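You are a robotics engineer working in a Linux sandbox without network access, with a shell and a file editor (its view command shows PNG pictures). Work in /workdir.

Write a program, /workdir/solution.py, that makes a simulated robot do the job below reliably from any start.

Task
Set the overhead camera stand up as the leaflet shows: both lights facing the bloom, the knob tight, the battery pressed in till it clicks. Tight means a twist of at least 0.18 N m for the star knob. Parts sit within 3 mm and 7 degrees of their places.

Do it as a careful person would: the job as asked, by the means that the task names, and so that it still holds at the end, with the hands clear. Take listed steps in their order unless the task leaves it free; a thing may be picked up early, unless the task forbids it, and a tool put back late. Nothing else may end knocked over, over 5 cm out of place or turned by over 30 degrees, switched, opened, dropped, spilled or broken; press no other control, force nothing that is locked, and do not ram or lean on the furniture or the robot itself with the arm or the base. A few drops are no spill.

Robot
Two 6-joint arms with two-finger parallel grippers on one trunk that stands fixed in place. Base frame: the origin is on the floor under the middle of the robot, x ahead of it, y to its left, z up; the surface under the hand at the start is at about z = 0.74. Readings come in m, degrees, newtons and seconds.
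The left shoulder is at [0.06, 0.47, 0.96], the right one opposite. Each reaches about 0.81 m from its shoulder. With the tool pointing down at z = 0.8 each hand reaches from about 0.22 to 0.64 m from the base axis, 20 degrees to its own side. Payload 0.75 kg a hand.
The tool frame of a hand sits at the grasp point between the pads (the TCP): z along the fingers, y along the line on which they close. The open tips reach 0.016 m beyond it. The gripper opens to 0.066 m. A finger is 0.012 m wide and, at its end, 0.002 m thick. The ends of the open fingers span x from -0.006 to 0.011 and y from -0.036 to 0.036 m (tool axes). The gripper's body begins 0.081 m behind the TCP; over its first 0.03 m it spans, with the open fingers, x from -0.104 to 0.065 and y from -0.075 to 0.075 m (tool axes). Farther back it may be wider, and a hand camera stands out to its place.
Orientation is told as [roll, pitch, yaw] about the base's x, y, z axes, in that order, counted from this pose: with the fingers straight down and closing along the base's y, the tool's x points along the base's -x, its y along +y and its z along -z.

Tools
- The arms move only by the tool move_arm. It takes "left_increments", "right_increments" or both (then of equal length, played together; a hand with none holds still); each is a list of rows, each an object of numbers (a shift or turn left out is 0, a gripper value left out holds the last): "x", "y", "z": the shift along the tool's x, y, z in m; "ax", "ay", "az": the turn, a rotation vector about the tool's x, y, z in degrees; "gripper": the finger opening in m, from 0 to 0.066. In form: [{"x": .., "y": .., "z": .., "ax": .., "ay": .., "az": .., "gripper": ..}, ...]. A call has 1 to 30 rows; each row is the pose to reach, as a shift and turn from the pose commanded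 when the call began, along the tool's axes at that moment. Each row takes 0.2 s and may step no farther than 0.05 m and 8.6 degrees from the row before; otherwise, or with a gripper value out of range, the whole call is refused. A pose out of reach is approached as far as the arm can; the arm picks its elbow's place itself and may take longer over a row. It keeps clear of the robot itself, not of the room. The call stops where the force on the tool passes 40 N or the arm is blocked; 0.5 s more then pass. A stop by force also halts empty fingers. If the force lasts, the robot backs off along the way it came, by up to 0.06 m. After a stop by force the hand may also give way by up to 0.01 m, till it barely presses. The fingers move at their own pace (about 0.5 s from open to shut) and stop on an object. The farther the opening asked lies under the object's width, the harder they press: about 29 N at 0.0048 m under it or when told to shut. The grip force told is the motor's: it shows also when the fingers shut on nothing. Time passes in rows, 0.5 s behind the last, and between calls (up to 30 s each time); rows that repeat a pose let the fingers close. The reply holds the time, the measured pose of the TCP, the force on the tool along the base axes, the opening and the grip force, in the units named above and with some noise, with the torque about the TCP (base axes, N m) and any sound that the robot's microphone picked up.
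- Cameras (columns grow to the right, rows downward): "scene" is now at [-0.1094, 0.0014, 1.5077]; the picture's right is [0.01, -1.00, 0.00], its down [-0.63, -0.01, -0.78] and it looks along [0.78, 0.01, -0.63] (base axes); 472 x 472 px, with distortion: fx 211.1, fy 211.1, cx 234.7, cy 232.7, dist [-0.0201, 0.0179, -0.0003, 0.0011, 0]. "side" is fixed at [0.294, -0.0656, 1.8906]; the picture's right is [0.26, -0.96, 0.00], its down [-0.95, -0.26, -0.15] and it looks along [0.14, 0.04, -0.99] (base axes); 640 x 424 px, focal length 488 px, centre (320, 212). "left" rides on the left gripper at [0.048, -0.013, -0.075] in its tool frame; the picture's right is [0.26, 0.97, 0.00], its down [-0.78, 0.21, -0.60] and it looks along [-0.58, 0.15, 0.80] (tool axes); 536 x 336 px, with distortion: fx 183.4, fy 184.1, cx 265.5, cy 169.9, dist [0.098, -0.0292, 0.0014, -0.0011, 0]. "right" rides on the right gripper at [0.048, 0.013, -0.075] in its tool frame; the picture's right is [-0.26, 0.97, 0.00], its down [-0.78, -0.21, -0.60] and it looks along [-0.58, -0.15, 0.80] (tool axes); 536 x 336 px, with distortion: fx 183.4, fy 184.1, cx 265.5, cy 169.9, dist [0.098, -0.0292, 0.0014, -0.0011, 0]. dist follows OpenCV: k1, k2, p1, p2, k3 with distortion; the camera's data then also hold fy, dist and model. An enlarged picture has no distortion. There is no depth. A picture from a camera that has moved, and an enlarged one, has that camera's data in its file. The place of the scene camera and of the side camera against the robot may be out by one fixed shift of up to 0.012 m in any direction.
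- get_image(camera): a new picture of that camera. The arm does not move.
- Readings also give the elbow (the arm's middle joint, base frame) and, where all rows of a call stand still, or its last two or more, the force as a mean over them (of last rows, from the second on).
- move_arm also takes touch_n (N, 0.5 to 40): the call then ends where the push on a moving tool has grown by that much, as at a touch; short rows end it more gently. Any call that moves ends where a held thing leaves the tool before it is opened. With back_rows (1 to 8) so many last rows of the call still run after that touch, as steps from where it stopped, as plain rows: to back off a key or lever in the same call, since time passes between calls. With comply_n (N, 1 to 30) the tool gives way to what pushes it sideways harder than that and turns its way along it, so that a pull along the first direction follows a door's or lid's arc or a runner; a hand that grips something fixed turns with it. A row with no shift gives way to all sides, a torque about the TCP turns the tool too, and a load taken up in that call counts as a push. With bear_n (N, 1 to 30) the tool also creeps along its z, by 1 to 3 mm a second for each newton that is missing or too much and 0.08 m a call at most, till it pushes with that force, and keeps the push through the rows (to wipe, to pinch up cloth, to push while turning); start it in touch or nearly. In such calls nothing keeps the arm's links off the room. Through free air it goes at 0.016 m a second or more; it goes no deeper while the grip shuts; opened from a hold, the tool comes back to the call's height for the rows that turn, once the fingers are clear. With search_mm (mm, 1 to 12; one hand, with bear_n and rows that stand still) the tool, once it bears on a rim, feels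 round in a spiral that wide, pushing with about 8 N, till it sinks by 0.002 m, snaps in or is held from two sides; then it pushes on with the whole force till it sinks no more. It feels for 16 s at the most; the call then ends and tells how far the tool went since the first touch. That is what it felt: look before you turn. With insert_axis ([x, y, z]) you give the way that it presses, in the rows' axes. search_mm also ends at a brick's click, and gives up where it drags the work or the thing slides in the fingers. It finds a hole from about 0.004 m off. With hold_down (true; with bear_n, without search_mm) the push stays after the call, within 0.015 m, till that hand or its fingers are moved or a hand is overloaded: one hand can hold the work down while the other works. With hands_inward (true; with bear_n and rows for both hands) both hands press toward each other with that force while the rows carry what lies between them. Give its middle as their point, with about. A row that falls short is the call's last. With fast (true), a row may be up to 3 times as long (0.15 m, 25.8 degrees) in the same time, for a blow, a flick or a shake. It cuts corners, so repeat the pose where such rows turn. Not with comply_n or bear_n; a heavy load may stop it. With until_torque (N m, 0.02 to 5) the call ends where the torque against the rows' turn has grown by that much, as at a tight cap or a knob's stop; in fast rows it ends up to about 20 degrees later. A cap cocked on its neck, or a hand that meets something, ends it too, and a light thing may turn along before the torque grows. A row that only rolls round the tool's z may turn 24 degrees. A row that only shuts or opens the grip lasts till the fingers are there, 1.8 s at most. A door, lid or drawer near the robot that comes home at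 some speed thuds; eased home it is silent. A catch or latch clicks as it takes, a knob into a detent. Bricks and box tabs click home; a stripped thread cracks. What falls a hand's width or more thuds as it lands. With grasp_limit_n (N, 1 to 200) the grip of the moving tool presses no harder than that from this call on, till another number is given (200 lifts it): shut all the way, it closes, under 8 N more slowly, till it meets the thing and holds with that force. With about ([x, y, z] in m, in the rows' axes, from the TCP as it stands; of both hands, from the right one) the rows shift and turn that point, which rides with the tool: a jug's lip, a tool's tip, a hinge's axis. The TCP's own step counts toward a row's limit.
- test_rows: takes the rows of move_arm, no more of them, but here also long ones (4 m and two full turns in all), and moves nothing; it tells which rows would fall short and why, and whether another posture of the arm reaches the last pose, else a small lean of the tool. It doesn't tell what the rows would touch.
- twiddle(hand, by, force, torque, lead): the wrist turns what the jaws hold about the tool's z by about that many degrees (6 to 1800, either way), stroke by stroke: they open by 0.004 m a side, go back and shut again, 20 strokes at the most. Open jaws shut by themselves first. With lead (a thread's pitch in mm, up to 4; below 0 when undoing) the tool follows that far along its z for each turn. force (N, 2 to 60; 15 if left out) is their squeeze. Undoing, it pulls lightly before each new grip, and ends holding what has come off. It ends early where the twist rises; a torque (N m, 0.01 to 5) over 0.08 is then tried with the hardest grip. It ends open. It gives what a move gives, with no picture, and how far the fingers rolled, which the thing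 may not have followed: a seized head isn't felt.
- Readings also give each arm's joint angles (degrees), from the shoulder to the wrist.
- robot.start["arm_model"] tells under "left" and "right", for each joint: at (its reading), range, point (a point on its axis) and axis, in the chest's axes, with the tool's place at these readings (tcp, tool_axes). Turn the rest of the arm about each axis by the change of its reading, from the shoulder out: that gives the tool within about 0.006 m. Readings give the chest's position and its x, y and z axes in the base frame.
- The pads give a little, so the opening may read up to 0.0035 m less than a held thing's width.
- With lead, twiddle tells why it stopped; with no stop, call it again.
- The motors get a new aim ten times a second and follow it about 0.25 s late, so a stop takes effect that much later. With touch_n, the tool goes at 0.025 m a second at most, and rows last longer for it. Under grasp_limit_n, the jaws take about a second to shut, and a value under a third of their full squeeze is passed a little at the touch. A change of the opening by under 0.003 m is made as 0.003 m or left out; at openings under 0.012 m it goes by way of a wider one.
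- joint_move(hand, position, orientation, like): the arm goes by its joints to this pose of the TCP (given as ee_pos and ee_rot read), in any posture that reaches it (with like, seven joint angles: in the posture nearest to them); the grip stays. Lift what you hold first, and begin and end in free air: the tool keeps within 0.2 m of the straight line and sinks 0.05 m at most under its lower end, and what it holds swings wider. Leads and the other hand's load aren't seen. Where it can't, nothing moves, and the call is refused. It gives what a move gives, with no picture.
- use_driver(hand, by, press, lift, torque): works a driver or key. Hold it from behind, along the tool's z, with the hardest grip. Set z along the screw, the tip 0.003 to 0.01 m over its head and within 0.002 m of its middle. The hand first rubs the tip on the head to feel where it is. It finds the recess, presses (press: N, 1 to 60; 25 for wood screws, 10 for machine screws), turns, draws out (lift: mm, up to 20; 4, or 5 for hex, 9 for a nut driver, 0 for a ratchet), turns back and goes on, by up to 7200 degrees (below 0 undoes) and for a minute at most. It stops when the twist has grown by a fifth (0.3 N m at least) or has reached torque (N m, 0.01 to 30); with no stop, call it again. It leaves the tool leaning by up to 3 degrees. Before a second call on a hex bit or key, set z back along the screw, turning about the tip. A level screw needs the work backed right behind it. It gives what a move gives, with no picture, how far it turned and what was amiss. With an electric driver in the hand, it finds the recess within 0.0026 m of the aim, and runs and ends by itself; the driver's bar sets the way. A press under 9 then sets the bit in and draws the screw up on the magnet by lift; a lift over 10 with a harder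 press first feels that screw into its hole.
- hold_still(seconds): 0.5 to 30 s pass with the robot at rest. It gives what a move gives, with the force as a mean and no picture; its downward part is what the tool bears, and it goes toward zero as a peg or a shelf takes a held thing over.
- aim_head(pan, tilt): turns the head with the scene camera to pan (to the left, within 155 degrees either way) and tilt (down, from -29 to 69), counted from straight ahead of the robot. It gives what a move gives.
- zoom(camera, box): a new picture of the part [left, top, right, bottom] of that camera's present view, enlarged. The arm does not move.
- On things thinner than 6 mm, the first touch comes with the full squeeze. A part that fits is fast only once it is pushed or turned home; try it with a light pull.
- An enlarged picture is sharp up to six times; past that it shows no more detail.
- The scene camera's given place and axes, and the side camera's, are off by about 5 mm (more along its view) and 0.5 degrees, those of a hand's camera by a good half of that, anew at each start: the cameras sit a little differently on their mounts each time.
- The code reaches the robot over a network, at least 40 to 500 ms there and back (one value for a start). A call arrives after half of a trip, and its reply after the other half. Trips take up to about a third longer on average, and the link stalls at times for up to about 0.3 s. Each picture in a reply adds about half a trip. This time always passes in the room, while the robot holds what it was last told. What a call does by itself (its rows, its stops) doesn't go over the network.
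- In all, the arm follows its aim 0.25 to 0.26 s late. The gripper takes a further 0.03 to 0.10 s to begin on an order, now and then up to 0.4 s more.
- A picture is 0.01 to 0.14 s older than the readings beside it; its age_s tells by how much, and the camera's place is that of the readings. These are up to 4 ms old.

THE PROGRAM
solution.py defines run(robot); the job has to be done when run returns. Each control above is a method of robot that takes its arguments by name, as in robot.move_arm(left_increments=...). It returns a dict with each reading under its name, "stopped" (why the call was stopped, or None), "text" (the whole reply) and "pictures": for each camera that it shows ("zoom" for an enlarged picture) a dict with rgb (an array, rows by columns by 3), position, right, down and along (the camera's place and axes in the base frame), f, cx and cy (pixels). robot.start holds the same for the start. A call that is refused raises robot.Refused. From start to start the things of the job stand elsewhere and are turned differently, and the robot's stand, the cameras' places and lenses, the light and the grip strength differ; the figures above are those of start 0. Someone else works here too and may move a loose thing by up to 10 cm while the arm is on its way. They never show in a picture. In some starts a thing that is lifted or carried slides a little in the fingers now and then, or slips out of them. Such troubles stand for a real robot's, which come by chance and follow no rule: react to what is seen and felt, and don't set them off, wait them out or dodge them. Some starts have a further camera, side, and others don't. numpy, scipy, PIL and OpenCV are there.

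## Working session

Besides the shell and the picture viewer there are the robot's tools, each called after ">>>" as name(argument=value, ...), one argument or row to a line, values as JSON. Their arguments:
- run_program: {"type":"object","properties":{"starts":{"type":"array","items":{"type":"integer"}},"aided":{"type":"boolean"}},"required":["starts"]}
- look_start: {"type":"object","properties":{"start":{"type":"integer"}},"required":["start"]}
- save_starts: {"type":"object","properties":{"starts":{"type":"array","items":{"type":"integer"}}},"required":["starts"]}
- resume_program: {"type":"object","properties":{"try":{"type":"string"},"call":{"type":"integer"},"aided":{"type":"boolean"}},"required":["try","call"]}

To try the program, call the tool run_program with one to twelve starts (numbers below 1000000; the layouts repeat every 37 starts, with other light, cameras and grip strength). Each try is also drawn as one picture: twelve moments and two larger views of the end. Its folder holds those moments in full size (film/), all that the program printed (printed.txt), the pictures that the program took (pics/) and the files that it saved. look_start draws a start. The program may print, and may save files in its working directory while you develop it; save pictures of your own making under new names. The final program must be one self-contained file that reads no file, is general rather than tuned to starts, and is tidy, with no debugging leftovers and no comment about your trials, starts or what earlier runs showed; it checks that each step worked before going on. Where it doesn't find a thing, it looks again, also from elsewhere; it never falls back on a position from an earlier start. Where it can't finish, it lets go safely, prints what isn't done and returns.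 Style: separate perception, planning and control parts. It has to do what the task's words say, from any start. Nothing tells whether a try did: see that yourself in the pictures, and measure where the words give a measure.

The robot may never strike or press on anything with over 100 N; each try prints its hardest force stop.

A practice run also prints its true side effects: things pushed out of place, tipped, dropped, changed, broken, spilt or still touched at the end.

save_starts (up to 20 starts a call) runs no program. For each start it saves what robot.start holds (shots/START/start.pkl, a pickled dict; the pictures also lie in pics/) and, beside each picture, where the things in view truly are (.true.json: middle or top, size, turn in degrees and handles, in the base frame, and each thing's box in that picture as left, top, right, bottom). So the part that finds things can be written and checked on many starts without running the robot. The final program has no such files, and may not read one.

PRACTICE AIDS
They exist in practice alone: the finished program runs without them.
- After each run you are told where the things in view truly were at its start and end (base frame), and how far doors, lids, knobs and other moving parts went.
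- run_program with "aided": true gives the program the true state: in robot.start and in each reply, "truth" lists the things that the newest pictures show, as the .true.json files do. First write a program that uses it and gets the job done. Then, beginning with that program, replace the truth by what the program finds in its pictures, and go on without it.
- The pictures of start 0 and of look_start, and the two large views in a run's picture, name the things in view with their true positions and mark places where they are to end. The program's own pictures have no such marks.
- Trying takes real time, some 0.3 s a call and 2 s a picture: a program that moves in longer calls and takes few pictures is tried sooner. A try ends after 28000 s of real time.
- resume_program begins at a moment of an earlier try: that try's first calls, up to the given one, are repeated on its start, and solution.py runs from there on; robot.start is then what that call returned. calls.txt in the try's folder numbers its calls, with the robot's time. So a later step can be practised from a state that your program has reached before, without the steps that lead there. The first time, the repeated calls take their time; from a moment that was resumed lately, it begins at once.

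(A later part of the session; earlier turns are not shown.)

```bash
cd /workdir && cat src/d_vision.py
```

```text
# ======================================================================================================================
# Perception: fitting shapes to the edges in pictures
# ======================================================================================================================

class Palette:
    """Tells the kit's colours apart by redness, blueness and brightness: logarithms, counted from the table's wood."""

    USUAL_WOOD = np.array([0.17, -0.35, 4.9], np.float32)
    SOFTNESS = (0.06, 0.06, 0.2)
    RANGES = {'wood': ((-0.12, 0.2), (-0.22, 0.16), (-1.2, 0.8)),
              'plate': ((-0.33, -0.07), (0.2, 0.48), (-0.8, 1.0)),
              'white': ((-0.33, -0.04), (0.16, 0.48), (-0.65, 1.5)),
              'hollow': ((-0.33, -0.02), (0.12, 0.48), (-3, 0.1)),
              'steel': ((-0.33, 0.0), (0.12, 0.5), (-1.0, 1.5)),
              'dark': ((-0.36, 0.12), (0.05, 0.5), (-5, -0.45)),
              'blue': ((-3, -0.33), (0.42, 3), (-3, 1.5)),
              'teal': ((-3, -0.4), (-0.3, 0.38), (-3, 1.5)),
              'red': ((0.55, 3), (-0.32, 0.6), (-4, 1.5)),
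              'petal': ((0.5, 3), (-3, -0.14), (-4, 1.5)),
              'brass': ((-0.2, 0.58), (-3, -0.42), (-2, 1.5)),
              'led': ((-0.25, 0.3), (-3, -0.12), (-1.0, 1.5))}

    def __init__(self, rgb):
        red, green, blue = cv2.split(np.log(cv2.GaussianBlur(rgb.astype(np.float32), (0, 0), 1) + 8))
        tones = np.dstack([red - green, blue - green, green])
        sample = tones[::5, ::5].reshape(-1, 3)
        wooden = sample[(np.abs(sample - self.USUAL_WOOD) < (0.15, 0.2, 1.0)).all(1)]
        self.tones = tones - np.median(np.vstack([wooden, np.tile(self.USUAL_WOOD, (200, 1))]), axis=0)
        self.layers = {}

    def __getitem__(self, colour):
        """How much each pixel looks like that colour, from 0 to 1."""
        if colour not in self.layers:
            layer = np.ones(self.tones.shape[:2], np.float32)
            for tone, (low, high), soft in zip(cv2.split(self.tones), self.RANGES[colour], self.SOFTNESS):
                layer *= ramp(np.minimum(tone - low, high - tone), -soft, soft)
            self.layers[colour] = layer
        return self.layers[colour]


class View:
    """An undistorted picture and the pose of the camera that took it."""

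    def __init__(self, rgb, f, cx, cy, pose):
        self.rgb, self.f, self.centre, self.pose = rgb, f, np.array([cx, cy]) - 0.5, pose
        self.size = np.array(rgb.shape[1::-1])
        self.smooth = cv2.GaussianBlur(np.sqrt(rgb.astype(np.float32) + 12) * 16, (0, 0), 0.8)
        self.blockers = []      # (shape, pose) pairs, in the camera's frame, of the robot's parts that are in view
        self.doubt = 1.0        # how far its pose may be off, in multiples of the usual

    @classmethod
    def of(cls, picture):
        axes = np.stack([picture['right'], picture['down'], picture['along']], 1)
        pose = frame(Rotation.from_matrix(axes).as_matrix(), picture['position'])
        return cls(picture['rgb'], picture['f'], picture['cx'], picture['cy'], pose)

    @property
    def eye(self):
        return self.pose[:3, 3]

    def palette(self):
        return Palette(self.rgb)

    def local(self, points):
        return (points - self.eye) @ self.pose[:3, :3]

    def project(self, points):
        p = self.local(points)
        return self.centre + self.f * p[..., :2] / np.maximum(p[..., 2:], 1e-3)

    def ray(self, pixels):
        flat = (np.asarray(pixels, float) - self.centre) / self.f
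        return np.concatenate([flat, np.ones_like(flat[..., :1])], -1) @ self.pose[:3, :3].T

    def on_level(self, pixels, z):
        ray = self.ray(pixels)
        return self.eye + ray * ((z - self.eye[2]) / np.minimum(ray[..., 2], -1e-6))[..., None]

    def inside(self, pixels, margin=0):
        return ((pixels >= margin) & (pixels <= self.size - 1 - margin)).all(-1)

    def hidden(self, points, others):
        """Which points are covered by the (shape, pose) pairs in others or by what rides with the camera."""
        hidden = np.zeros(len(points), bool)
        for shape, pose in self._with_blockers(others):
            back = inv(pose)
            hidden[~hidden] = shape.hides(apply(back, self.eye), apply(back, points[~hidden]))
        return hidden

    def silhouette(self, others):
        """Which pixels show one of the (shape, pose) pairs or what rides with the camera."""
        mask = np.zeros(self.rgb.shape[:2], np.uint8)
        for shape, pose in self._with_blockers(others):
            for solid in shape.solids:
                corners = apply(pose, solid.corners)
                corners = corners[self.local(corners)[:, 2] > 0.01]
                if len(corners) > 2:
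                    cv2.fillConvexPoly(mask, cv2.convexHull(self.project(corners).round().astype(np.int32)), 1)
        return mask > 0

    def _with_blockers(self, others):
        return list(others) + [(shape, self.pose @ pose) for shape, pose in self.blockers]


def mosaic(tiles):
    """One view out of enlargements that were taken from the same place."""
    f = tiles[0].f
    corners = np.array([(corner - tile.centre) * f / tile.f for tile in tiles for corner in (0, tile.size - 1)])
    centre, size = -corners.min(0), np.ptp(corners, axis=0).astype(int)
    total = np.zeros((size[1], size[0], 4), np.float32)
    for tile in tiles:
        scale = f / tile.f
        weight = np.outer(*(np.bartlett(n + 2)[1:-1] ** 2 for n in tile.size[::-1]))[..., None]
        layers = np.dstack([tile.rgb * weight, weight]).astype(np.float32)
        total += cv2.warpAffine(layers, np.c_[scale * np.eye(2), centre - scale * tile.centre], tuple(size.tolist()))
    rgb = total[..., :3] / np.maximum(total[..., 3:], 1e-20)
    return View(rgb.round().astype(np.uint8), f, *(centre + 0.5), tiles[0].pose)


class EdgeMatch:
    """The visible edges of a shape in one view, each with the steps in colour found across it within some reach."""

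    def __init__(self, view, shape, pose, others, reach):
        self.view = view
        points, tangents = shape.edges(apply(inv(pose), view.eye))
        world = apply(pose, points)
        pixels = view.project(world)
        along = view.project(world + tangents @ pose[:3, :3].T * 1e-4) - pixels
        depth = view.local(world)[:, 2]
        keep = view.inside(pixels, 3) & (depth > 0.02) & (norm(along, axis=1) * depth > 0.25e-4 * view.f)
        keep[keep] = ~view.hidden(world[keep], [(shape, pose)] + list(others))
        self.points, self.pixels, along = points[keep], pixels[keep], unit(along[keep])
        self.across = along @ [[0, 1], [-1, 0]]
        self.steps, self.strengths = np.zeros((2, len(self.points), 1))
        if len(self.points):
            self._search(along, int(np.ceil(reach)))

    def _search(self, along, reach, candidates=4):
        places = np.arange(-reach - 2, reach + 3)
        profile = 0
        for side in (-2, 0, 2):
            grid = (self.pixels + side * along)[:, None] + places[:, None] * self.across[:, None]
            profile = profile + cv2.remap(self.view.smooth, grid.astype(np.float32), None, cv2.INTER_LINEAR,
                                          borderMode=cv2.BORDER_REPLICATE) / 3
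        change = (profile[:, 2:] - profile[:, :-2]) / 2
        grey = change.mean(2)
        slope = np.sqrt(grey ** 2 + 3 * ((change - grey[..., None]) ** 2).sum(2))
        left, mid, right = slope[:, :-2], slope[:, 1:-1], slope[:, 2:]
        peaks = np.where((mid > left) & (mid >= right), mid, 0)
        fine = places[2:-2] + np.clip((right - left) / (2 * np.maximum(2 * mid - left - right, 1e-6)), -0.5, 0.5)
        best = np.argsort(-peaks, axis=1)[:, :candidates]
        self.steps = np.take_along_axis(fine, best, 1)
        self.strengths = np.clip((np.take_along_axis(peaks, best, 1) - 1.2) / 5, 0, 1)

    def residuals(self, pose, width):
        """Distances in pixels to the likeliest step for each edge point, and how far each is to be trusted."""
        now = ((self.view.project(apply(pose, self.points)) - self.pixels) * self.across).sum(1)
        errors = self.steps - now[:, None]
        trust = self.strengths * np.exp(-0.5 * (errors / width) ** 2)
        best = trust.argmax(1)[:, None]
        return np.take_along_axis(errors, best, 1)[:, 0], np.take_along_axis(trust, best, 1)[:, 0]

    def jacobian(self, pose, pivot):
        """How the edge points move across their edges as the shape is shifted, and turned about the pivot."""
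        world = apply(pose, self.points)
        p = self.view.local(world)
        gradient = np.c_[self.across, -(self.across * p[:, :2]).sum(1) / p[:, 2]] * self.view.f / p[:, 2:]
        gradient = gradient @ self.view.pose[:3, :3].T
        return np.c_[gradient, np.cross(world - pivot, gradient)]


def spread(shift, turn):
    """The information matrix of a pose known to within these standard deviations."""
    return np.diag(1 / np.r_[np.broadcast_to(shift, 3), np.broadcast_to(turn, 3)] ** 2)


def shifted_to(information, lever):
    """The information on a pose, restated for turns about a point that lies off the old pivot by minus the lever."""
    change = np.eye(6)
    change[:3, 3:] = np.cross(lever, np.eye(3))
    return change.T @ information @ change


@dataclass
class Fit:
    """A shape at a pose. Before fitting, information tells how well that is known; after it, what the edges told."""
    shape: Shape
    pose: np.ndarray
    information: np.ndarray = field(default_factory=lambda: spread(20 * MM, 20 * DEG))
    support: float = 0.0        # the share of its visible edges that were found
    count: int = 0


def fit_edges(views, guesses, others=(), widths=(6, 3, 1.5), focus=None):
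    """Pulls shapes onto the edges in the views, each of which may shift by its doubt; edges near a focus count most."""
    views, poses, count = [copy.copy(view) for view in views], [guess.pose for guess in guesses], len(guesses)
    pivot = apply(poses[0], guesses[0].shape.middle) if focus is None else focus
    priors = [guess.information for guess in guesses]
    priors += [spread(1.2 * MM, 0.3 * DEG) / (view.doubt ** 2 + 1e-6) for view in views]
    prior, drift = block_diag(*priors), np.zeros((len(priors), 6))
    for width in widths:
        bodies = [(guess.shape, pose) for guess, pose in zip(guesses, poses)]
        matches = [(i, count + j, EdgeMatch(view, *body, bodies[:i] + bodies[i + 1:] + list(others), 2.5 * width))
                   for i, body in enumerate(bodies) for j, view in enumerate(views)]
        matches = [entry for entry in matches if len(entry[2].points)]
        for _ in range(4):
            information, pull, trusts = np.zeros_like(prior), -prior @ drift.ravel(), [[] for _ in guesses]
            for i, j, match in matches:
                errors, trust = match.residuals(poses[i], width)
                trusts[i].extend(trust)
                if focus is not None:
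                    trust = trust / (1 + (norm(apply(poses[i], match.points) - focus, axis=1) / 0.04) ** 2)
                J = np.hstack([match.jacobian(poses[i], poses[i][:3, 3]), -match.jacobian(poses[i], pivot)])
                weighted, index = J.T * trust / (1 + width) ** 2, np.r_[6 * i:6 * i + 6, 6 * j:6 * j + 6]
                information[np.ix_(index, index)] += weighted @ J
                pull[index] += weighted @ errors
            steps = np.linalg.solve(information + prior, pull).reshape(-1, 6)
            drift += steps
            poses = [nudged(pose, step) for pose, step in zip(poses, steps)]
            for view, step in zip(views, steps[count:]):
                view.pose = frame(rot(step[3:]), pivot + step[:3]) @ moved(view.pose, -pivot)
    return [Fit(guess.shape, pose, information[6 * i:6 * i + 6, 6 * i:6 * i + 6], sum(trust) / max(len(trust), 1), len(trust))
            for i, (guess, pose, trust) in enumerate(zip(guesses, poses, trusts))]
```

```bash
cd /workdir && cat src/e_search.py
```

```text
# ======================================================================================================================
# Perception: finding the table, the slabs on it and the loose parts
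# ======================================================================================================================

class Overhead:
    """A layer of a view as seen from straight above, on a grid that can be turned about its middle."""

    CELL, HALF, MIDDLE = 4 * MM, 230, np.array([0.45, 0.0])

    def __init__(self, view, layer, z=TABLE):
        cells = np.stack(np.meshgrid(*[np.arange(2 * self.HALF + 1)] * 2, indexing='ij'), -1)
        pixels = view.project(np.dstack([self.places(cells), np.full(cells.shape[:2], z)]))
        self.grid = cv2.remap(cv2.GaussianBlur(layer, (0, 0), 1.5), pixels.astype(np.float32), None, cv2.INTER_LINEAR,
                              borderMode=cv2.BORDER_REPLICATE)

    def places(self, cells, turn=0.0):
        return self.MIDDLE + (np.asarray(cells) - self.HALF) * self.CELL @ rz(turn)[:2, :2].T

    def cells(self, places):
        return np.clip(np.round((places[..., :2] - self.MIDDLE) / self.CELL).astype(int) + self.HALF, 0, 2 * self.HALF)

    def turned(self, turn):
        matrix = cv2.getRotationMatrix2D((self.HALF, self.HALF), -turn / DEG, 1)
        return cv2.warpAffine(self.grid, matrix, self.grid.shape, borderMode=cv2.BORDER_REPLICATE)

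    def rises(self, turn, axis):
        """Where the layer steps up (1) or down (-1) along an axis of the turned grid."""
        grid = self.turned(turn)
        return np.clip((np.roll(grid, -1, axis) - np.roll(grid, 1, axis)) / 0.2, -1, 1)

    def rectangles(self, size, count):
        """The poses of the rectangles of that size whose outlines stand out best."""
        length, width = np.round(np.array(size) / self.CELL / 2).astype(int)
        found = []
        for turn in np.arange(0, 180, 2) * DEG:
            ends, sides = cv2.blur(self.rises(turn, 0), (2 * width + 1, 1)), cv2.blur(self.rises(turn, 1), (1, 2 * length + 1))
            score = np.roll(ends, length, 0) - np.roll(ends, -length, 0) + np.roll(sides, width, 1) - np.roll(sides, -width, 1)
            for _ in range(2):
                cell = np.unravel_index(score.argmax(), score.shape)
                found.append((score[cell], frame(rz(turn), [*self.places(cell, turn), TABLE])))
                cv2.circle(score, (int(cell[1]), int(cell[0])), int(width), 0, -1)
        poses = []
        for _, pose in sorted(found, key=lambda entry: -entry[0]):
            if all(norm(offset(pose, other)[:3]) > 0.02 or abs(wrap(heading(pose) - heading(other), np.pi)) > 0.3 for other in poses):
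                poses.append(pose)
                if len(poses) == count:
                    break
        return poses


def disc(radius):
    return cv2.getStructuringElement(cv2.MORPH_ELLIPSE, (2 * int(radius) + 1,) * 2)


def bulk(layer, radius):
    """Those areas of a layer that are wider than any loose part."""
    small = cv2.resize(layer, None, fx=8 / radius, fy=8 / radius, interpolation=cv2.INTER_AREA)
    small = cv2.morphologyEx(cv2.morphologyEx(small, cv2.MORPH_CLOSE, disc(3)), cv2.MORPH_OPEN, disc(8))
    return cv2.resize(cv2.dilate(small, disc(3)), layer.shape[::-1])


class Bench:
    """What is known of the table and of all that stands on it."""

    def __init__(self):
        self.slabs = {name: Thing(name) for name in SLABS}
        self.parts = [Thing(name) for name, _, _ in LEAFLET]
        self.front = self.wall = self.leaflet = self.bare = None

    def __getitem__(self, name):
        return self.slabs.get(name) or next(part for part in self.parts if part.name == name)

    def things(self, but=()):
        return [thing for thing in [*self.slabs.values(), *self.parts] if thing.pose is not None and thing not in but]

    def bodies(self, but=()):
        return [(thing.shape, thing.pose) for thing in self.things(but)]

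    def ground(self, points, margin=0.0):
        """The height of the table, or of the slab on it, under each point."""
        heights = np.full(points.shape[:-1], TABLE)
        for slab in self.slabs.values():
            if slab.pose is not None:
                top = slab.shape.solids[0].corners.max(0) + (margin, margin, 0)
                local = (points[..., :2] - slab.pose[:2, 3]) @ slab.pose[:2, :2]
                heights[(np.abs(local[..., 0]) < top[0]) & (np.abs(local[..., 1]) < top[1])] = TABLE + top[2]
        return heights

    def heights(self, shape, poses):
        """How far a shape is above the ground at each of the poses."""
        points = apply_all(poses, shape.outline)
        return (points[..., 2] - self.ground(points, -2 * MM)).min(1)

    def inside(self, points):
        """How far the points lie from the table's front edge and from the wall."""
        return np.minimum(points[..., 0] - self.front, points[..., 1] - self.wall)

    def holders(self, name):
        return [self.slabs[board].pose @ place for board, place in HOLDERS.get(name, ()) if self.slabs[board].pose is not None]

    def foreign(self, view):
        """Which pixels show something off the table, or the leaflet."""
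        pixels = np.stack(np.meshgrid(*(np.arange(0, n, 8) for n in view.size)), -1) + 3.5
        points = view.on_level(pixels, TABLE)
        off = (self.inside(points) < 0.004) | (points[..., 1] > 0.66) | (points[..., 0] > 0.95)
        off = np.kron(off, np.ones((8, 8), bool))[:view.size[1], :view.size[0]]
        return off | view.silhouette([(self.leaflet, np.eye(4))] if self.leaflet else [])


def find_table(view, bench):
    """Finds the table's front edge, the wall at its right, the bare wood and the leaflet."""
    palette = view.palette
    bench.bare = Overhead(view, palette['wood'])
    places = bench.bare.places(np.stack(np.indices(bench.bare.grid.shape), -1))
    x, y = places[:, 0, 0], places[0, :, 1]
    rises = Overhead(view, palette['wood'] * (palette.tones[..., 2] + 1.5)).rises(0, 0)[:, np.abs(y) < 0.45]
    rises = np.percentile(rises, (30, 45, 60), axis=1).mean(0) * (x > 0.1) * (x < 0.34)
    bench.front = x[rises >= 0.7 * rises.max()][-1]
    wooden = cv2.blur(bench.bare.grid, (3, 3))[(x > bench.front + 0.05) & (x < 0.95)] > 0.5
    bench.wall = np.median(y[wooden.argmax(1)])
    paper = (Overhead(view, palette['white']).grid > 0.5) & (bench.inside(places) > 0.03) & (y < 0.6)
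    paper = (paper & (bench.ground(np.dstack([places, paper]), 0.02) == TABLE)).astype(np.uint8)
    paper = cv2.morphologyEx(cv2.morphologyEx(paper, cv2.MORPH_OPEN, disc(1)), cv2.MORPH_CLOSE, disc(2))
    outlines = cv2.findContours(paper, cv2.RETR_EXTERNAL, cv2.CHAIN_APPROX_SIMPLE)[0]
    sheet = places[cv2.morphologyEx(cv2.drawContours(paper, outlines, -1, 1, -1), cv2.MORPH_OPEN, disc(12)) > 0]
    if len(sheet):
        foot = cv2.convexHull((sheet[sheet[:, 0] < sheet[:, 0].min() + 0.15] / MM).astype(np.float32))
        bench.leaflet = Shape(30).prism(cv2.approxPolyDP(foot, 5, True)[:, 0], TABLE / MM + np.array([0, 270]), 'white').finish(100)


def flat(pose):
    return frame(rz(heading(pose)), [*pose[:2, 3], TABLE])


ON_TABLE = spread((15 * MM, 15 * MM, 0.3 * MM), (0.4 * DEG, 0.4 * DEG, 6 * DEG))


def find_slabs(view, bench):
    """Finds the base, which is greyer than all around it, and the two boards, which are lighter."""
    palette = view.palette
    view = copy.copy(view)
    view.doubt = 0
    taken = []
    for name in SLABS:
        shape = KINDS[name].shape
        top = shape.solids[0].corners.max(0)
        layer = 0.4 * palette['plate'] if name == 'base' else palette.tones[..., 2] * palette['wood']
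        poses = [pose for pose in Overhead(view, layer, TABLE + top[2]).rectangles(2 * top[:2], 6) if 0.2 < pose[0, 3] < 0.7]
        for pose in poses:
            for half_turn in (0, np.pi):
                fit, = fit_edges([view], [Fit(shape, pose @ frame(rz(half_turn)), ON_TABLE)], widths=(5, 2.5, 1.5))
                taken.append((fit.support, name, flat(fit.pose)))
    found = {}
    for support, name, pose in sorted(taken, key=lambda entry: -entry[0]):
        if name not in found and support > 0.35 and all(norm(pose[:2, 3] - other[:2, 3]) > 0.17 for other in found.values()):
            found[name] = pose
    for name, slab in bench.slabs.items():
        slab.pose = found.get(name)


class Evidence:
    """How well poses of one shape agree with the colours in some views; what other things explain counts for nothing."""

    PIXEL = 1.2 * MM
    FAINT = ('steel', 'mirror', 'stalk')

    def __init__(self, views, shape, near, others, bench):
        self.shape, self.views, self.bench, self.layers = shape, views, bench, []
        self.colours, self.index = np.unique(shape.skin_colours, return_inverse=True)
        for view in views:
            pixel = norm(near - view.eye) / view.f
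            known = view.silhouette(others) | bench.foreign(view)
            layers = [np.where(known, -0.1, self._layer(view, colour, pixel)).astype(np.float32) for colour in self.colours]
            size = tuple(np.maximum(view.size * min(pixel / self.PIXEL, 1), 8).astype(int).tolist())
            layers = [cv2.resize(layer, size, interpolation=cv2.INTER_AREA) for layer in layers]
            self.layers.append(np.pad(layers, ((0, 0), (1, 1), (1, 1)), constant_values=-0.1))

    def _layer(self, view, colour, pixel):
        palette, base = view.palette, self.bench['base']
        layer = palette['steel' if colour in self.FAINT else colour]
        if colour == 'led':
            dots = ramp(cv2.morphologyEx(palette.tones[..., 1], cv2.MORPH_BLACKHAT, disc(3.5 * MM / pixel)), 0.1, 0.2)
            layer = cv2.morphologyEx((layer * dots).astype(np.float32), cv2.MORPH_CLOSE, disc(3.5 * MM / pixel))
            return 2 * cv2.dilate(layer, disc(1.5 * MM / pixel)) - 1
        if colour in ('blue', 'brass'):
            layer = layer * (1 - 0.8 * bulk(layer, 0.036 / pixel))
        if colour in self.FAINT + ('white', 'dark') and base.pose is not None:
            plate = view.silhouette([(base.shape, base.pose)])
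            if plate.any():
                contrast = palette.tones[..., 2] - np.median(palette.tones[..., 2][plate])
                layer = layer * np.where(plate, ramp(-contrast if colour == 'dark' else contrast, 0.25, 0.55), 1)
        return {'steel': 2 * layer - 0.6, 'mirror': 0.5 * layer - 0.05, 'stalk': 0 * layer}.get(colour, 2 * layer - 1)

    def scores(self, poses, stride=1):
        """About 1 where the whole shape lies on its own colours, and about -1 where none of it does."""
        shape, total = self.shape, 0
        normals, index = shape.skin_normals[::stride], self.index[::stride]
        points = apply_all(poses, shape.skin[::stride])
        below = np.maximum(TABLE + BOARD_HEIGHT - 2 * MM - points[..., 2:], 0)
        for view, layers in zip(self.views, self.layers):
            sight = view.eye - apply_all(poses, shape.middle[None])
            towards = unit((sight @ poses[:, :3, :3])[:, 0])
            weights = np.maximum(towards @ normals.T, 0) * shape.exposure[(towards @ SIGHT_LINES.T).argmax(1), ::stride]
            low = (below[..., 0] > 0) & (weights > 0)
            weights[low] *= self.bench.ground((points + below * sight / sight[..., 2:])[low]) < TABLE + BOARD_HEIGHT
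            size = np.array(layers.shape[:0:-1]) - 2
            pixels = np.clip((view.project(points) + 0.5) * (size / view.size) + 1, 0, size + 1).astype(int)
            total = total + (weights * layers[index, pixels[..., 1], pixels[..., 0]]).sum(1)
        return total * 4 / len(index) / len(self.views)

    def peaks(self, count):
        """The pixels of the first view around which the shape's colours are thickest, and the shape's point for them."""
        shares = np.bincount(self.index) * np.where(np.isin(self.colours, self.FAINT), 1e-3, 1)
        layer = cv2.GaussianBlur(np.maximum(self.layers[0][shares > 0.25 * shares.max()].max(0), 0), (0, 0), 5)
        peaks = []
        while len(peaks) < count and layer.max() > 0.1:
            row, column = np.unravel_index(layer.argmax(), layer.shape)
            peaks.append((column - 0.5, row - 0.5))
            cv2.circle(layer, (int(column), int(row)), int(max(0.4 * self.shape.radius, 0.02) / self.PIXEL), 0, -1)
        heart = np.average(self.shape.skin, 0, (shares > 0.25 * shares.max())[self.index])
        return np.reshape(peaks, (-1, 2)) * self.views[0].size / (np.array(layer.shape[::-1]) - 2), heart


def climb(score, poses, pivot, shifts, turns, rounds, children, finest):
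    """Improves each of the poses by ever smaller random steps, turning it about a pivot given in its own frame."""
    random = np.random.default_rng(0)
    poses, best = score(poses)
    for scale in np.geomspace(1, finest, rounds):
        trials = np.repeat(poses, children, axis=0)
        steps = random.normal(size=(len(trials), 6)) * np.r_[shifts, turns] * scale * (random.random((len(trials), 6)) < 0.6)
        rotations = Rotation.from_rotvec(steps[:, 3:]).as_matrix() @ trials[:, :3, :3]
        trials, scores = score(frames(rotations, (trials[:, :3, :3] - rotations) @ pivot + trials[:, :3, 3] + steps[:, :3]))
        winners = scores.reshape(-1, children).argmax(1) + np.arange(len(poses)) * children
        better = scores[winners] > best
        poses[better], best[better] = trials[winners[better]], scores[winners[better]]
    return poses, best


def find_part(views, thing, bench, near=None, within=0.06):
    """Searches the views for a part, anywhere or near a point; gives the best fit and its score, or None and 0."""
    kind, shape, eye = thing.kind, thing.shape, views[0].eye
    others = [(other.shape, other.pose) for other in bench.things([thing]) if other.name not in SLABS]
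    if bench['base'].pose is not None:
        others.append((SOCKETS, bench['base'].pose))
    evidence = Evidence(views, shape, np.array([0.45, 0, TABLE]) if near is None else near, others, bench)
    pixels, heart = evidence.peaks(7 if near is None else 3)
    seeds, holders = views[0].on_level(pixels, TABLE + 0.012), bench.holders(thing.name)
    if near is not None:
        seeds = np.vstack([near, seeds[norm(seeds - near, axis=1) < within + norm(heart - shape.middle)]])
        holders = [pose for pose in holders if norm(apply(pose, shape.middle) - near) < within]
    rests = np.array([twin[:3, :3].T @ rest for rest in kind.rests for twin in kind.twins()])

    def lowered(poses):
        """The poses moved along the line of sight till they lie on the ground."""
        for _ in range(2):
            sight = apply_all(poses, shape.middle[None])[:, 0] - eye
            poses = moved(poses, sight * (-bench.heights(shape, poses) / sight[:, 2])[:, None])
        return poses

    def score(poses):
        poses = lowered(poses) if len(views) == 1 else poses
        level = np.arccos(np.clip((poses[:, 2, :3] @ rests.T).max(1), -1, 1))
        height = bench.heights(shape, poses)
        return poses, evidence.scores(poses, 3) - 0.15 * np.minimum(level, 0.8) - 3 * np.abs(height) - 20 * np.maximum(-height - 3 * MM, 0)

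    starts = []
    for seed, rest in itertools.product(seeds, kind.lies):
        rotations = np.array([rz(turn) @ swing(rest, EZ) for turn in np.arange(36) * np.pi / 18])
        poses = lowered(frames(rotations, seed - rotations @ heart))
        starts += list(poses[evidence.scores(poses, 3).reshape(4, 9).argmax(1) + 9 * np.arange(4)])
    candidates = []
    if starts:
        reach = max(0.25 * shape.radius, 7 * MM)
        poses, scores = climb(score, np.array(starts), heart, (reach, reach, 0.7 * reach), (0.25, 0.25, 0.3), 6, 16, 0.4)
        poses, scores = climb(score, poses[np.argsort(-scores)[:20]], heart, (reach / 2,) * 3, (0.25, 0.25, 0.25), 16, 20, 0.1)
        for pose in poses[np.argsort(-scores)]:
            if len(candidates) < 5 and not any(thing.kind.same(pose, other.pose, 3 * MM, 15 * DEG) for other in candidates):
                candidates.append(Fit(shape, pose, shifted_to(spread((5 * MM, 5 * MM, 2 * MM), 8 * DEG), pose[:3, :3] @ shape.middle)))
    loose = len(candidates)
    holders = sorted(holders, key=lambda pose: -evidence.scores(pose[None])[0])[:4]
    candidates += [Fit(shape, pose, spread(1.5 * MM, (1.5 * DEG, 1.5 * DEG, 8 * DEG))) for pose in holders]
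    best = (None, 0)
    for i, candidate in enumerate(candidates):
        fit, = fit_edges(views, [candidate], bench.bodies([thing]), (3, 1.5) if len(views) == 1 else (7, 4, 2))
        shown = np.sqrt(min(fit.count / len(views) / (0.4 * len(shape.edge_points)), 1))
        merit = evidence.scores(fit.pose[None])[0] + kind.crispness * (fit.support * shown - 0.4) + 0.25 * (i >= loose)
        if merit > best[1]:
            best = (fit, merit)
    return best


SEARCH_ORDER = ('boom', 'plinth', 'bloom', 'knob', 'column', 'counterweight', 'camera', 'battery', 'light', 'microphone')


def find_all(view, bench):
    """Brings the bench up to date with a view of the whole table."""
    find_slabs(view, bench)
    find_table(view, bench)
    loose = sorted((part for part in bench.parts if not part.seated), key=lambda part: SEARCH_ORDER.index(part.name))
    for part in loose:
        part.pose = None
    for part in loose:
        fit, part.merit = find_part([view], part, bench)
        part.pose = fit.pose if part.merit > 0.1 else None
```

```bash
cd /workdir && cat src/f_arm_model.py src/h_control.py
```

```text
# ======================================================================================================================
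# The robot's model: kinematics and calibration
# ======================================================================================================================

HANDS = ('left', 'right')
DOWNWARD = np.diag([-1.0, 1.0, -1.0])
OPEN = 0.066
FINGERTIP = np.array([3, 0, 16]) * MM
FOREARM = Shape(25).lofted([(-32, (-35, 270), (-42, 42)), (38, (-35, 270), (-42, 42))]).finish(60)


def other_hand(hand):
    return HANDS[1 - HANDS.index(hand)]


@functools.lru_cache
def hand_shape(gap_mm, fingers_only=False):
    """The gripper in the tool's frame, with some room to spare around everything but the fingers."""
    shape = Shape(4)
    for side in (-1, 1):
        sections = ((16, (-3, 9), (0, 2)), (-40, (-23, 22), (6.5, 24)), (-57, (-29, 27), (8.5, 27)), (-72, (-24, 18), (8.5, 27)))
        shape.lofted([(z, xs, side * (np.array(ys) + gap_mm / 2)) for z, xs, ys in sections])
    if not fingers_only:
        shape.spacing = 10 * MM
        shape.lofted([(z, (-36, 29), (-79, 79)) for z in (-68, -104)])
        shape.lofted([(z, (-40, 36), (-36, 36)) for z in (-104, -225)])
        shape.lofted([(z, xs, (-27, 27)) for z, xs in ((-63, (48, 54)), (-77, (25, 69)), (-92, (25, 56)))])
        shape.lofted([(z, xs, (-25, 25)) for z, xs in ((-88, (-101, -95)), (-108, (-108, -36)), (-124, (-113, -36)),
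                                                       (-140, (-80, -36)))])
    return shape.finish(120)


def hand_with(gap, fingers_only=False):
    return hand_shape(int(round(np.clip(gap, 0, OPEN) / MM)), fingers_only)


class Chain:
    """One arm's kinematics. Joint angles are radians about z, y, y, x, y, x; the wrist is always kept bent one way."""

    UPPER_ARM, LOWER_ARM, HAND = np.array([0.06, 0, 0.3]), 0.3, 0.2
    TOOL_AXES = np.array([[0.0, 0, 1], [0, 1, 0], [-1, 0, 0]])
    LOW = np.array([-165, -95, 22, -168, 14, -168]) * DEG
    HIGH = np.array([165, 66, 165, 168, 120, 168]) * DEG

    def __init__(self, start, hand):
        model, chest = start['arm_model'][hand], np.array(start['chest position'])
        self.shoulder = chest + model['point'][1]
        self.signs = np.array([-1, 1, 1, -1, 1, -1]) if model['axis'][0][2] < 0 else np.ones(6)
        tool = frame(Rotation.from_matrix(np.array(model['tool_axes']).T).as_matrix(), chest + model['tcp'])
        self.told_mount = inv(tool) @ View.of(start['pictures'][hand]).pose
        self.mount = self.told_mount
        self.offsets = np.zeros(6)

    def links(self, q):
        """The elbow, the wrist, the forearm's axes and the tool's pose at the given angles."""
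        upper = rz(q[0]) @ ry(q[1])
        elbow = self.shoulder + upper @ self.UPPER_ARM
        fore = upper @ ry(q[2] - np.pi / 2) @ rx(q[3])
        wrist = elbow + self.LOWER_ARM * fore[:, 0]
        hand = fore @ ry(q[4]) @ rx(q[5])
        return elbow, wrist, fore, frame(hand @ self.TOOL_AXES, wrist + self.HAND * hand[:, 0])

    def told(self, q):
        """The tool's pose as the robot reckons it."""
        return self.links(q)[3]

    def tool(self, q):
        """The tool's true pose."""
        return self.links(q + self.offsets)[3]

    def jacobian(self, q):
        elbow, wrist, fore, tool = self.links(q)
        side = rz(q[0])[:, 1]
        axes = np.array([EZ, side, side, fore[:, 0], fore[:, 1], tool[:3, 2]])
        points = np.array([self.shoulder, self.shoulder, elbow, wrist, wrist, wrist])
        return np.vstack([np.cross(axes, tool[:3, 3] - points).T, axes.T])

    def solve_all(self, poses, slack=0.0):
        """The joint readings that truly put the tool at each of the poses; NaN where there are none."""
        x, y, z = (poses[:, :3, 3] - self.HAND * poses[:, :3, 2] - self.shoulder).T
        upper, distance = norm(self.UPPER_ARM), np.sqrt(x * x + y * y + z * z)
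        bend = (upper ** 2 + self.LOWER_ARM ** 2 - distance ** 2) / (2 * upper * self.LOWER_ARM)
        lift = (upper ** 2 + distance ** 2 - self.LOWER_ARM ** 2) / (2 * upper * distance)
        crook = np.arctan2(self.UPPER_ARM[0], self.UPPER_ARM[2])
        waist = np.arctan2(y, x)
        shoulder = np.arctan2(np.hypot(x, y), z) - np.arccos(np.clip(lift, -1, 1)) - crook
        elbow = np.pi - np.arccos(np.clip(bend, -1, 1)) + crook
        slope = shoulder + elbow - np.pi / 2
        ahead = np.stack([np.cos(waist) * np.cos(slope), np.sin(waist) * np.cos(slope), -np.sin(slope)], 1)
        side = np.stack([-np.sin(waist), np.cos(waist), 0 * waist], 1)
        W = np.stack([ahead, side, np.cross(ahead, side)], 1) @ poses[:, :3, :3] @ self.TOOL_AXES.T
        q = np.stack([waist, shoulder, elbow, np.arctan2(W[:, 1, 0], -W[:, 2, 0]), np.arccos(np.clip(W[:, 0, 0], -1, 1)),
                      np.arctan2(W[:, 0, 1], W[:, 0, 2])], 1) - self.offsets
        q[(bend <= -1) | ~self.allows(q, slack)] = np.nan
        return q

    def solve(self, pose, slack=0.0):
        q = self.solve_all(pose[None], slack)[0]
        return None if np.isnan(q[0]) else q

    def allows(self, q, slack=0.0):
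        """Whether the joints are in their ranges, and the bracket on the gripper stays off the forearm."""
        bent = q[..., 4] + 42 * DEG * ramp(-np.cos(q[..., 5]), 0.3, 0.9) > 142 * DEG + slack
        return (q > self.LOW - slack).all(-1) & (q < self.HIGH + slack).all(-1) & ~bent

    def bodies(self, q, gap, load=()):
        """The arm's hand and forearm as (shape, pose) pairs, with a load given by such pairs in the tool's frame."""
        elbow, _, fore, tool = self.links(q + self.offsets)
        return [(hand_with(gap), tool), (FOREARM, frame(fore, elbow))] + [(shape, tool @ pose) for shape, pose in load]

    def sharpened(self, q, told):
        """Joint angles that agree with the noisy joint readings and with the much steadier reading of the tool."""
        weights = 1 / np.repeat([0.1 * MM, 0.06 * DEG], 3) ** 2
        for _ in range(2):
            J = self.jacobian(q)
            q = q + np.linalg.solve(J.T * weights @ J + np.eye(6) / (0.15 * DEG) ** 2,
                                    J.T * weights @ offset(self.told(q), told))
        return q


class Calibration:
    """Finds the joint offsets and where the cameras sit, from sightings of the base plate, which lies flat."""

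    def __init__(self, chains, base_pose):
        self.chains, self.sightings = chains, []
        self.first_guess = frame(rz(heading(base_pose)), [*base_pose[:2, 3], TABLE])
        self.values = np.zeros(34)
        arm = np.r_[np.array([2, 2, 2, 4, 3, 3]) * DEG, [4 * MM] * 3, [0.3 * DEG] * 3]
        self.spreads = np.r_[arm, arm, [10 * MM] * 3, [0.6 * DEG] * 3, 0.05, 0.05, 3 * MM, 0.2]

    def _unpack(self, values):
        arms = {hand: (values[12 * i:][:6], self.chains[hand].told_mount @ nudged(np.eye(4), values[12 * i + 6:][:6]))
                for i, hand in enumerate(HANDS)}
        return arms, values[24:30], nudged(self.first_guess, np.r_[values[30:33], 0, 0, values[33]])

    @property
    def base_pose(self):
        return self._unpack(self.values)[2]

    def scene_pose(self, told):
        return nudged(told, self.values[24:30])

    def add(self, camera, source, view, fit):
        """Takes in one sighting; its source is the arm's joint angles, or the told pose of the scene camera."""
        lever = np.eye(6)
        lever[:3, 3:] = np.cross(fit.pose[:3, 3] - view.eye, np.eye(3))
        doubt = 4 * inv(fit.information + spread(0.05, 0.5)) + lever @ inv(spread(0.4 * MM, 0.1 * DEG)) @ lever.T
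        self.sightings.append((camera, source, inv(view.pose) @ fit.pose, np.linalg.cholesky(inv(doubt)).T))
        for _ in range(4):
            errors = self._errors(self.values)
            weights = 1 / np.sqrt(1 + (errors ** 2).mean(1, keepdims=True) / 4)
            J = np.array([((self._errors(self.values + 1e-6 * e) - errors) * weights).ravel() / 1e-6
                          for e in np.eye(34)]).T
            prior = np.diag(1 / self.spreads ** 2)
            self.values -= np.linalg.solve(J.T @ J + prior, J.T @ (errors * weights).ravel() + prior @ self.values)
        for hand, (offsets, mount) in self._unpack(self.values)[0].items():
            self.chains[hand].offsets, self.chains[hand].mount = offsets.copy(), mount

    def _errors(self, values):
        arms, scene, base = self._unpack(values)
        errors = []
        for camera, source, seen, whitening in self.sightings:
            if camera in arms:
                pose = self.chains[camera].told(source + arms[camera][0]) @ arms[camera][1]
            else:
                pose = nudged(source, scene)
            errors.append(whitening @ offset(base, pose @ seen))
        return np.array(errors)


# ======================================================================================================================
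# Control: moving the soft, sticky arms accurately
# ======================================================================================================================

ROW_SHIFT, ROW_TURN, ROWS = 0.045, 7.5 * DEG, 30


class Arm:
    """Drives one arm along joint paths. Each joint trails its command by its friction; the commands allow for that."""

    def __init__(self, robot, hand):
        self.robot, self.hand = robot, hand
        self.chain = Chain(robot.start, hand)
        self.read(robot.start)
        self.aim = self.q.copy()
        self.trim = np.zeros((2, 6))
        self.opening = OPEN
        self.grip_limit = 200

    def read(self, reply):
        told = frame(Rotation.from_euler('xyz', reply[f'{self.hand}_ee_rot'], degrees=True).as_matrix() @ DOWNWARD,
                     reply[f'{self.hand}_ee_pos'])
        self.q = self.chain.sharpened(np.delete(reply[f'{self.hand}_joint angles'], 2) * DEG * self.chain.signs, told)
        self.gap = reply[f'{self.hand}_finger_gap']
        self.force = np.array(reply[f'{self.hand}_force'])
        self.torque = np.array(reply[f'{self.hand}_torque'])
        self.reply = reply

    @property
    def pose(self):
        return self.chain.tool(self.q)

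    def _lags(self, q):
        """Where the joints come to rest against their commands after rising (row 0) and after falling (row 1)."""
        reach = norm((self.chain.links(q)[1] - self.chain.shoulder)[:2])
        return np.array([[-0.16, 0.3 * reach, -0.1, -0.22, -0.25, -0.22],
                         [0.16, 5.7 * reach, 0.9, 0.18, 0.33, 0.2]]) * DEG + self.trim

    def _send(self, aims, **options):
        """Sends joint commands as rows, with rows put in wherever a step would be too long."""
        origin, poses, last = self.chain.told(self.aim), [], self.aim
        for aim in aims:
            step = offset(self.chain.told(last), self.chain.told(aim))
            pieces = int(max(norm(step[:3]) / ROW_SHIFT, norm(step[3:]) / ROW_TURN)) + 1
            poses += [last + (aim - last) * (i + 1) / pieces for i in range(pieces)]
            last = aim
        for first in range(0, len(poses), ROWS):
            rows = []
            for aim in poses[first:first + ROWS]:
                step = inv(origin) @ self.chain.told(aim)
                values = np.r_[step[:3, 3], rotvec(step) / DEG, self.opening]
                rows.append(dict(zip(('x', 'y', 'z', 'ax', 'ay', 'az', 'gripper'), values.tolist())))
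            self.read(self.robot.move_arm(**{f'{self.hand}_increments': rows}, **options))
            self.aim, origin = aim, self.chain.told(aim)
            if self.reply['stopped']:
                self.forget_aim()
                return False
        return True

    def forget_aim(self):
        """After the robot has moved the arm by itself, its command is only known to be near the arm."""
        self.aim = self.q - self._lags(self.q).mean(0)

    def follow(self, path, learn=True, **options):
        """Goes through the joint angles of the path, one row each, and says whether it got through unstopped."""
        aims, aim, last = [], self.aim, self.q
        still = 0.012 * DEG
        sense = np.zeros(6)
        for q in path:
            step = q - last
            moving = np.abs(step) > still
            sense = np.where(moving, np.sign(step), sense)
            lags = self._lags(q)
            aim = np.where(moving, q - np.where(sense > 0, lags[0], lags[1]), aim)
            last = np.where(moving, q, last)
            aims.append(aim)
        before = self.q
        if not self._send(aims + aims[-1:], **options):
            return False
        if learn:
            for j in np.flatnonzero(sense):
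                miss = self.q[j] - last[j]
                if abs(self.q[j] - before[j]) < 0.03 * DEG and miss * sense[j] < 0:
                    miss -= sense[j] * 0.03 * DEG
                self.trim[int(sense[j] < 0), j] += np.clip(miss, -1 * DEG, 1 * DEG)
        return True

    def glide(self, corners, speed=1.0, **options):
        """Moves along straight joint-space legs through the corners, easing in and out."""
        corners = np.array([self.q] + list(corners))
        fine = np.vstack([np.linspace(a, b, 12, endpoint=False) for a, b in zip(corners, corners[1:])] + [corners[-1:]])
        poses = [self.chain.told(q) for q in fine]
        steps = [offset(a, b) for a, b in zip(poses, poses[1:])]
        costs = [max(norm(s[:3]) / 0.036, norm(s[3:]) / (6 * DEG), np.abs(dq).max() / (8 * DEG)) + 1e-6
                 for s, dq in zip(steps, np.diff(fine, axis=0))]
        along = np.r_[0, np.cumsum(costs)] / speed
        count = int(along[-1]) + 3
        weights = np.minimum(np.minimum(np.arange(1, count + 1), np.arange(count, 0, -1)), 3)
        marks = np.cumsum(weights) / weights.sum() * along[-1]
        return self.follow(np.stack([np.interp(marks, along, fine[:, j]) for j in range(6)], 1), **options)

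    def straight(self, pose, pace=0.012, **options):
        """Moves the tool to a pose along a straight line, by about pace a row."""
        start, step = self.pose, offset(self.pose, pose)
        count = int(max(norm(step[:3]) / pace, norm(step[3:]) / (4 * DEG))) + 1
        path = [self.chain.solve(nudged(start, step * (i + 1) / count), 6 * DEG) for i in range(count)]
        if any(q is None for q in path):
            raise Setback(f'the {self.hand} hand cannot reach its goal')
        return self.follow(path, **options)

    def settle(self, pose, point=(0, 0, 0), within=0.5 * MM, loose=None, tries=6):
        """Corrects the arm till a point that rides with the tool is at its place; along loose, more error is allowed."""
        point = np.asarray(point, float)
        weights = np.eye(3) if loose is None else np.eye(3) - 0.7 * np.outer(loose, loose)
        for attempt in range(tries + 1):
            error = norm(weights @ (apply(pose, point) - apply(self.pose, point)))
            if attempt == tries or (error < within and norm(offset(self.pose, pose)[3:]) < 0.5 * DEG):
                return error
            self.straight(pose)

    def grip(self, opening, limit=200):
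        """Opens or shuts the fingers, pressing with the limit at most."""
        self.opening = float(np.clip(opening, 0, OPEN))
        options = {} if limit == self.grip_limit else {'grasp_limit_n': limit}
        self.grip_limit = limit
        self._send([self.aim] * (3 if limit == 200 else 8), **options)
```

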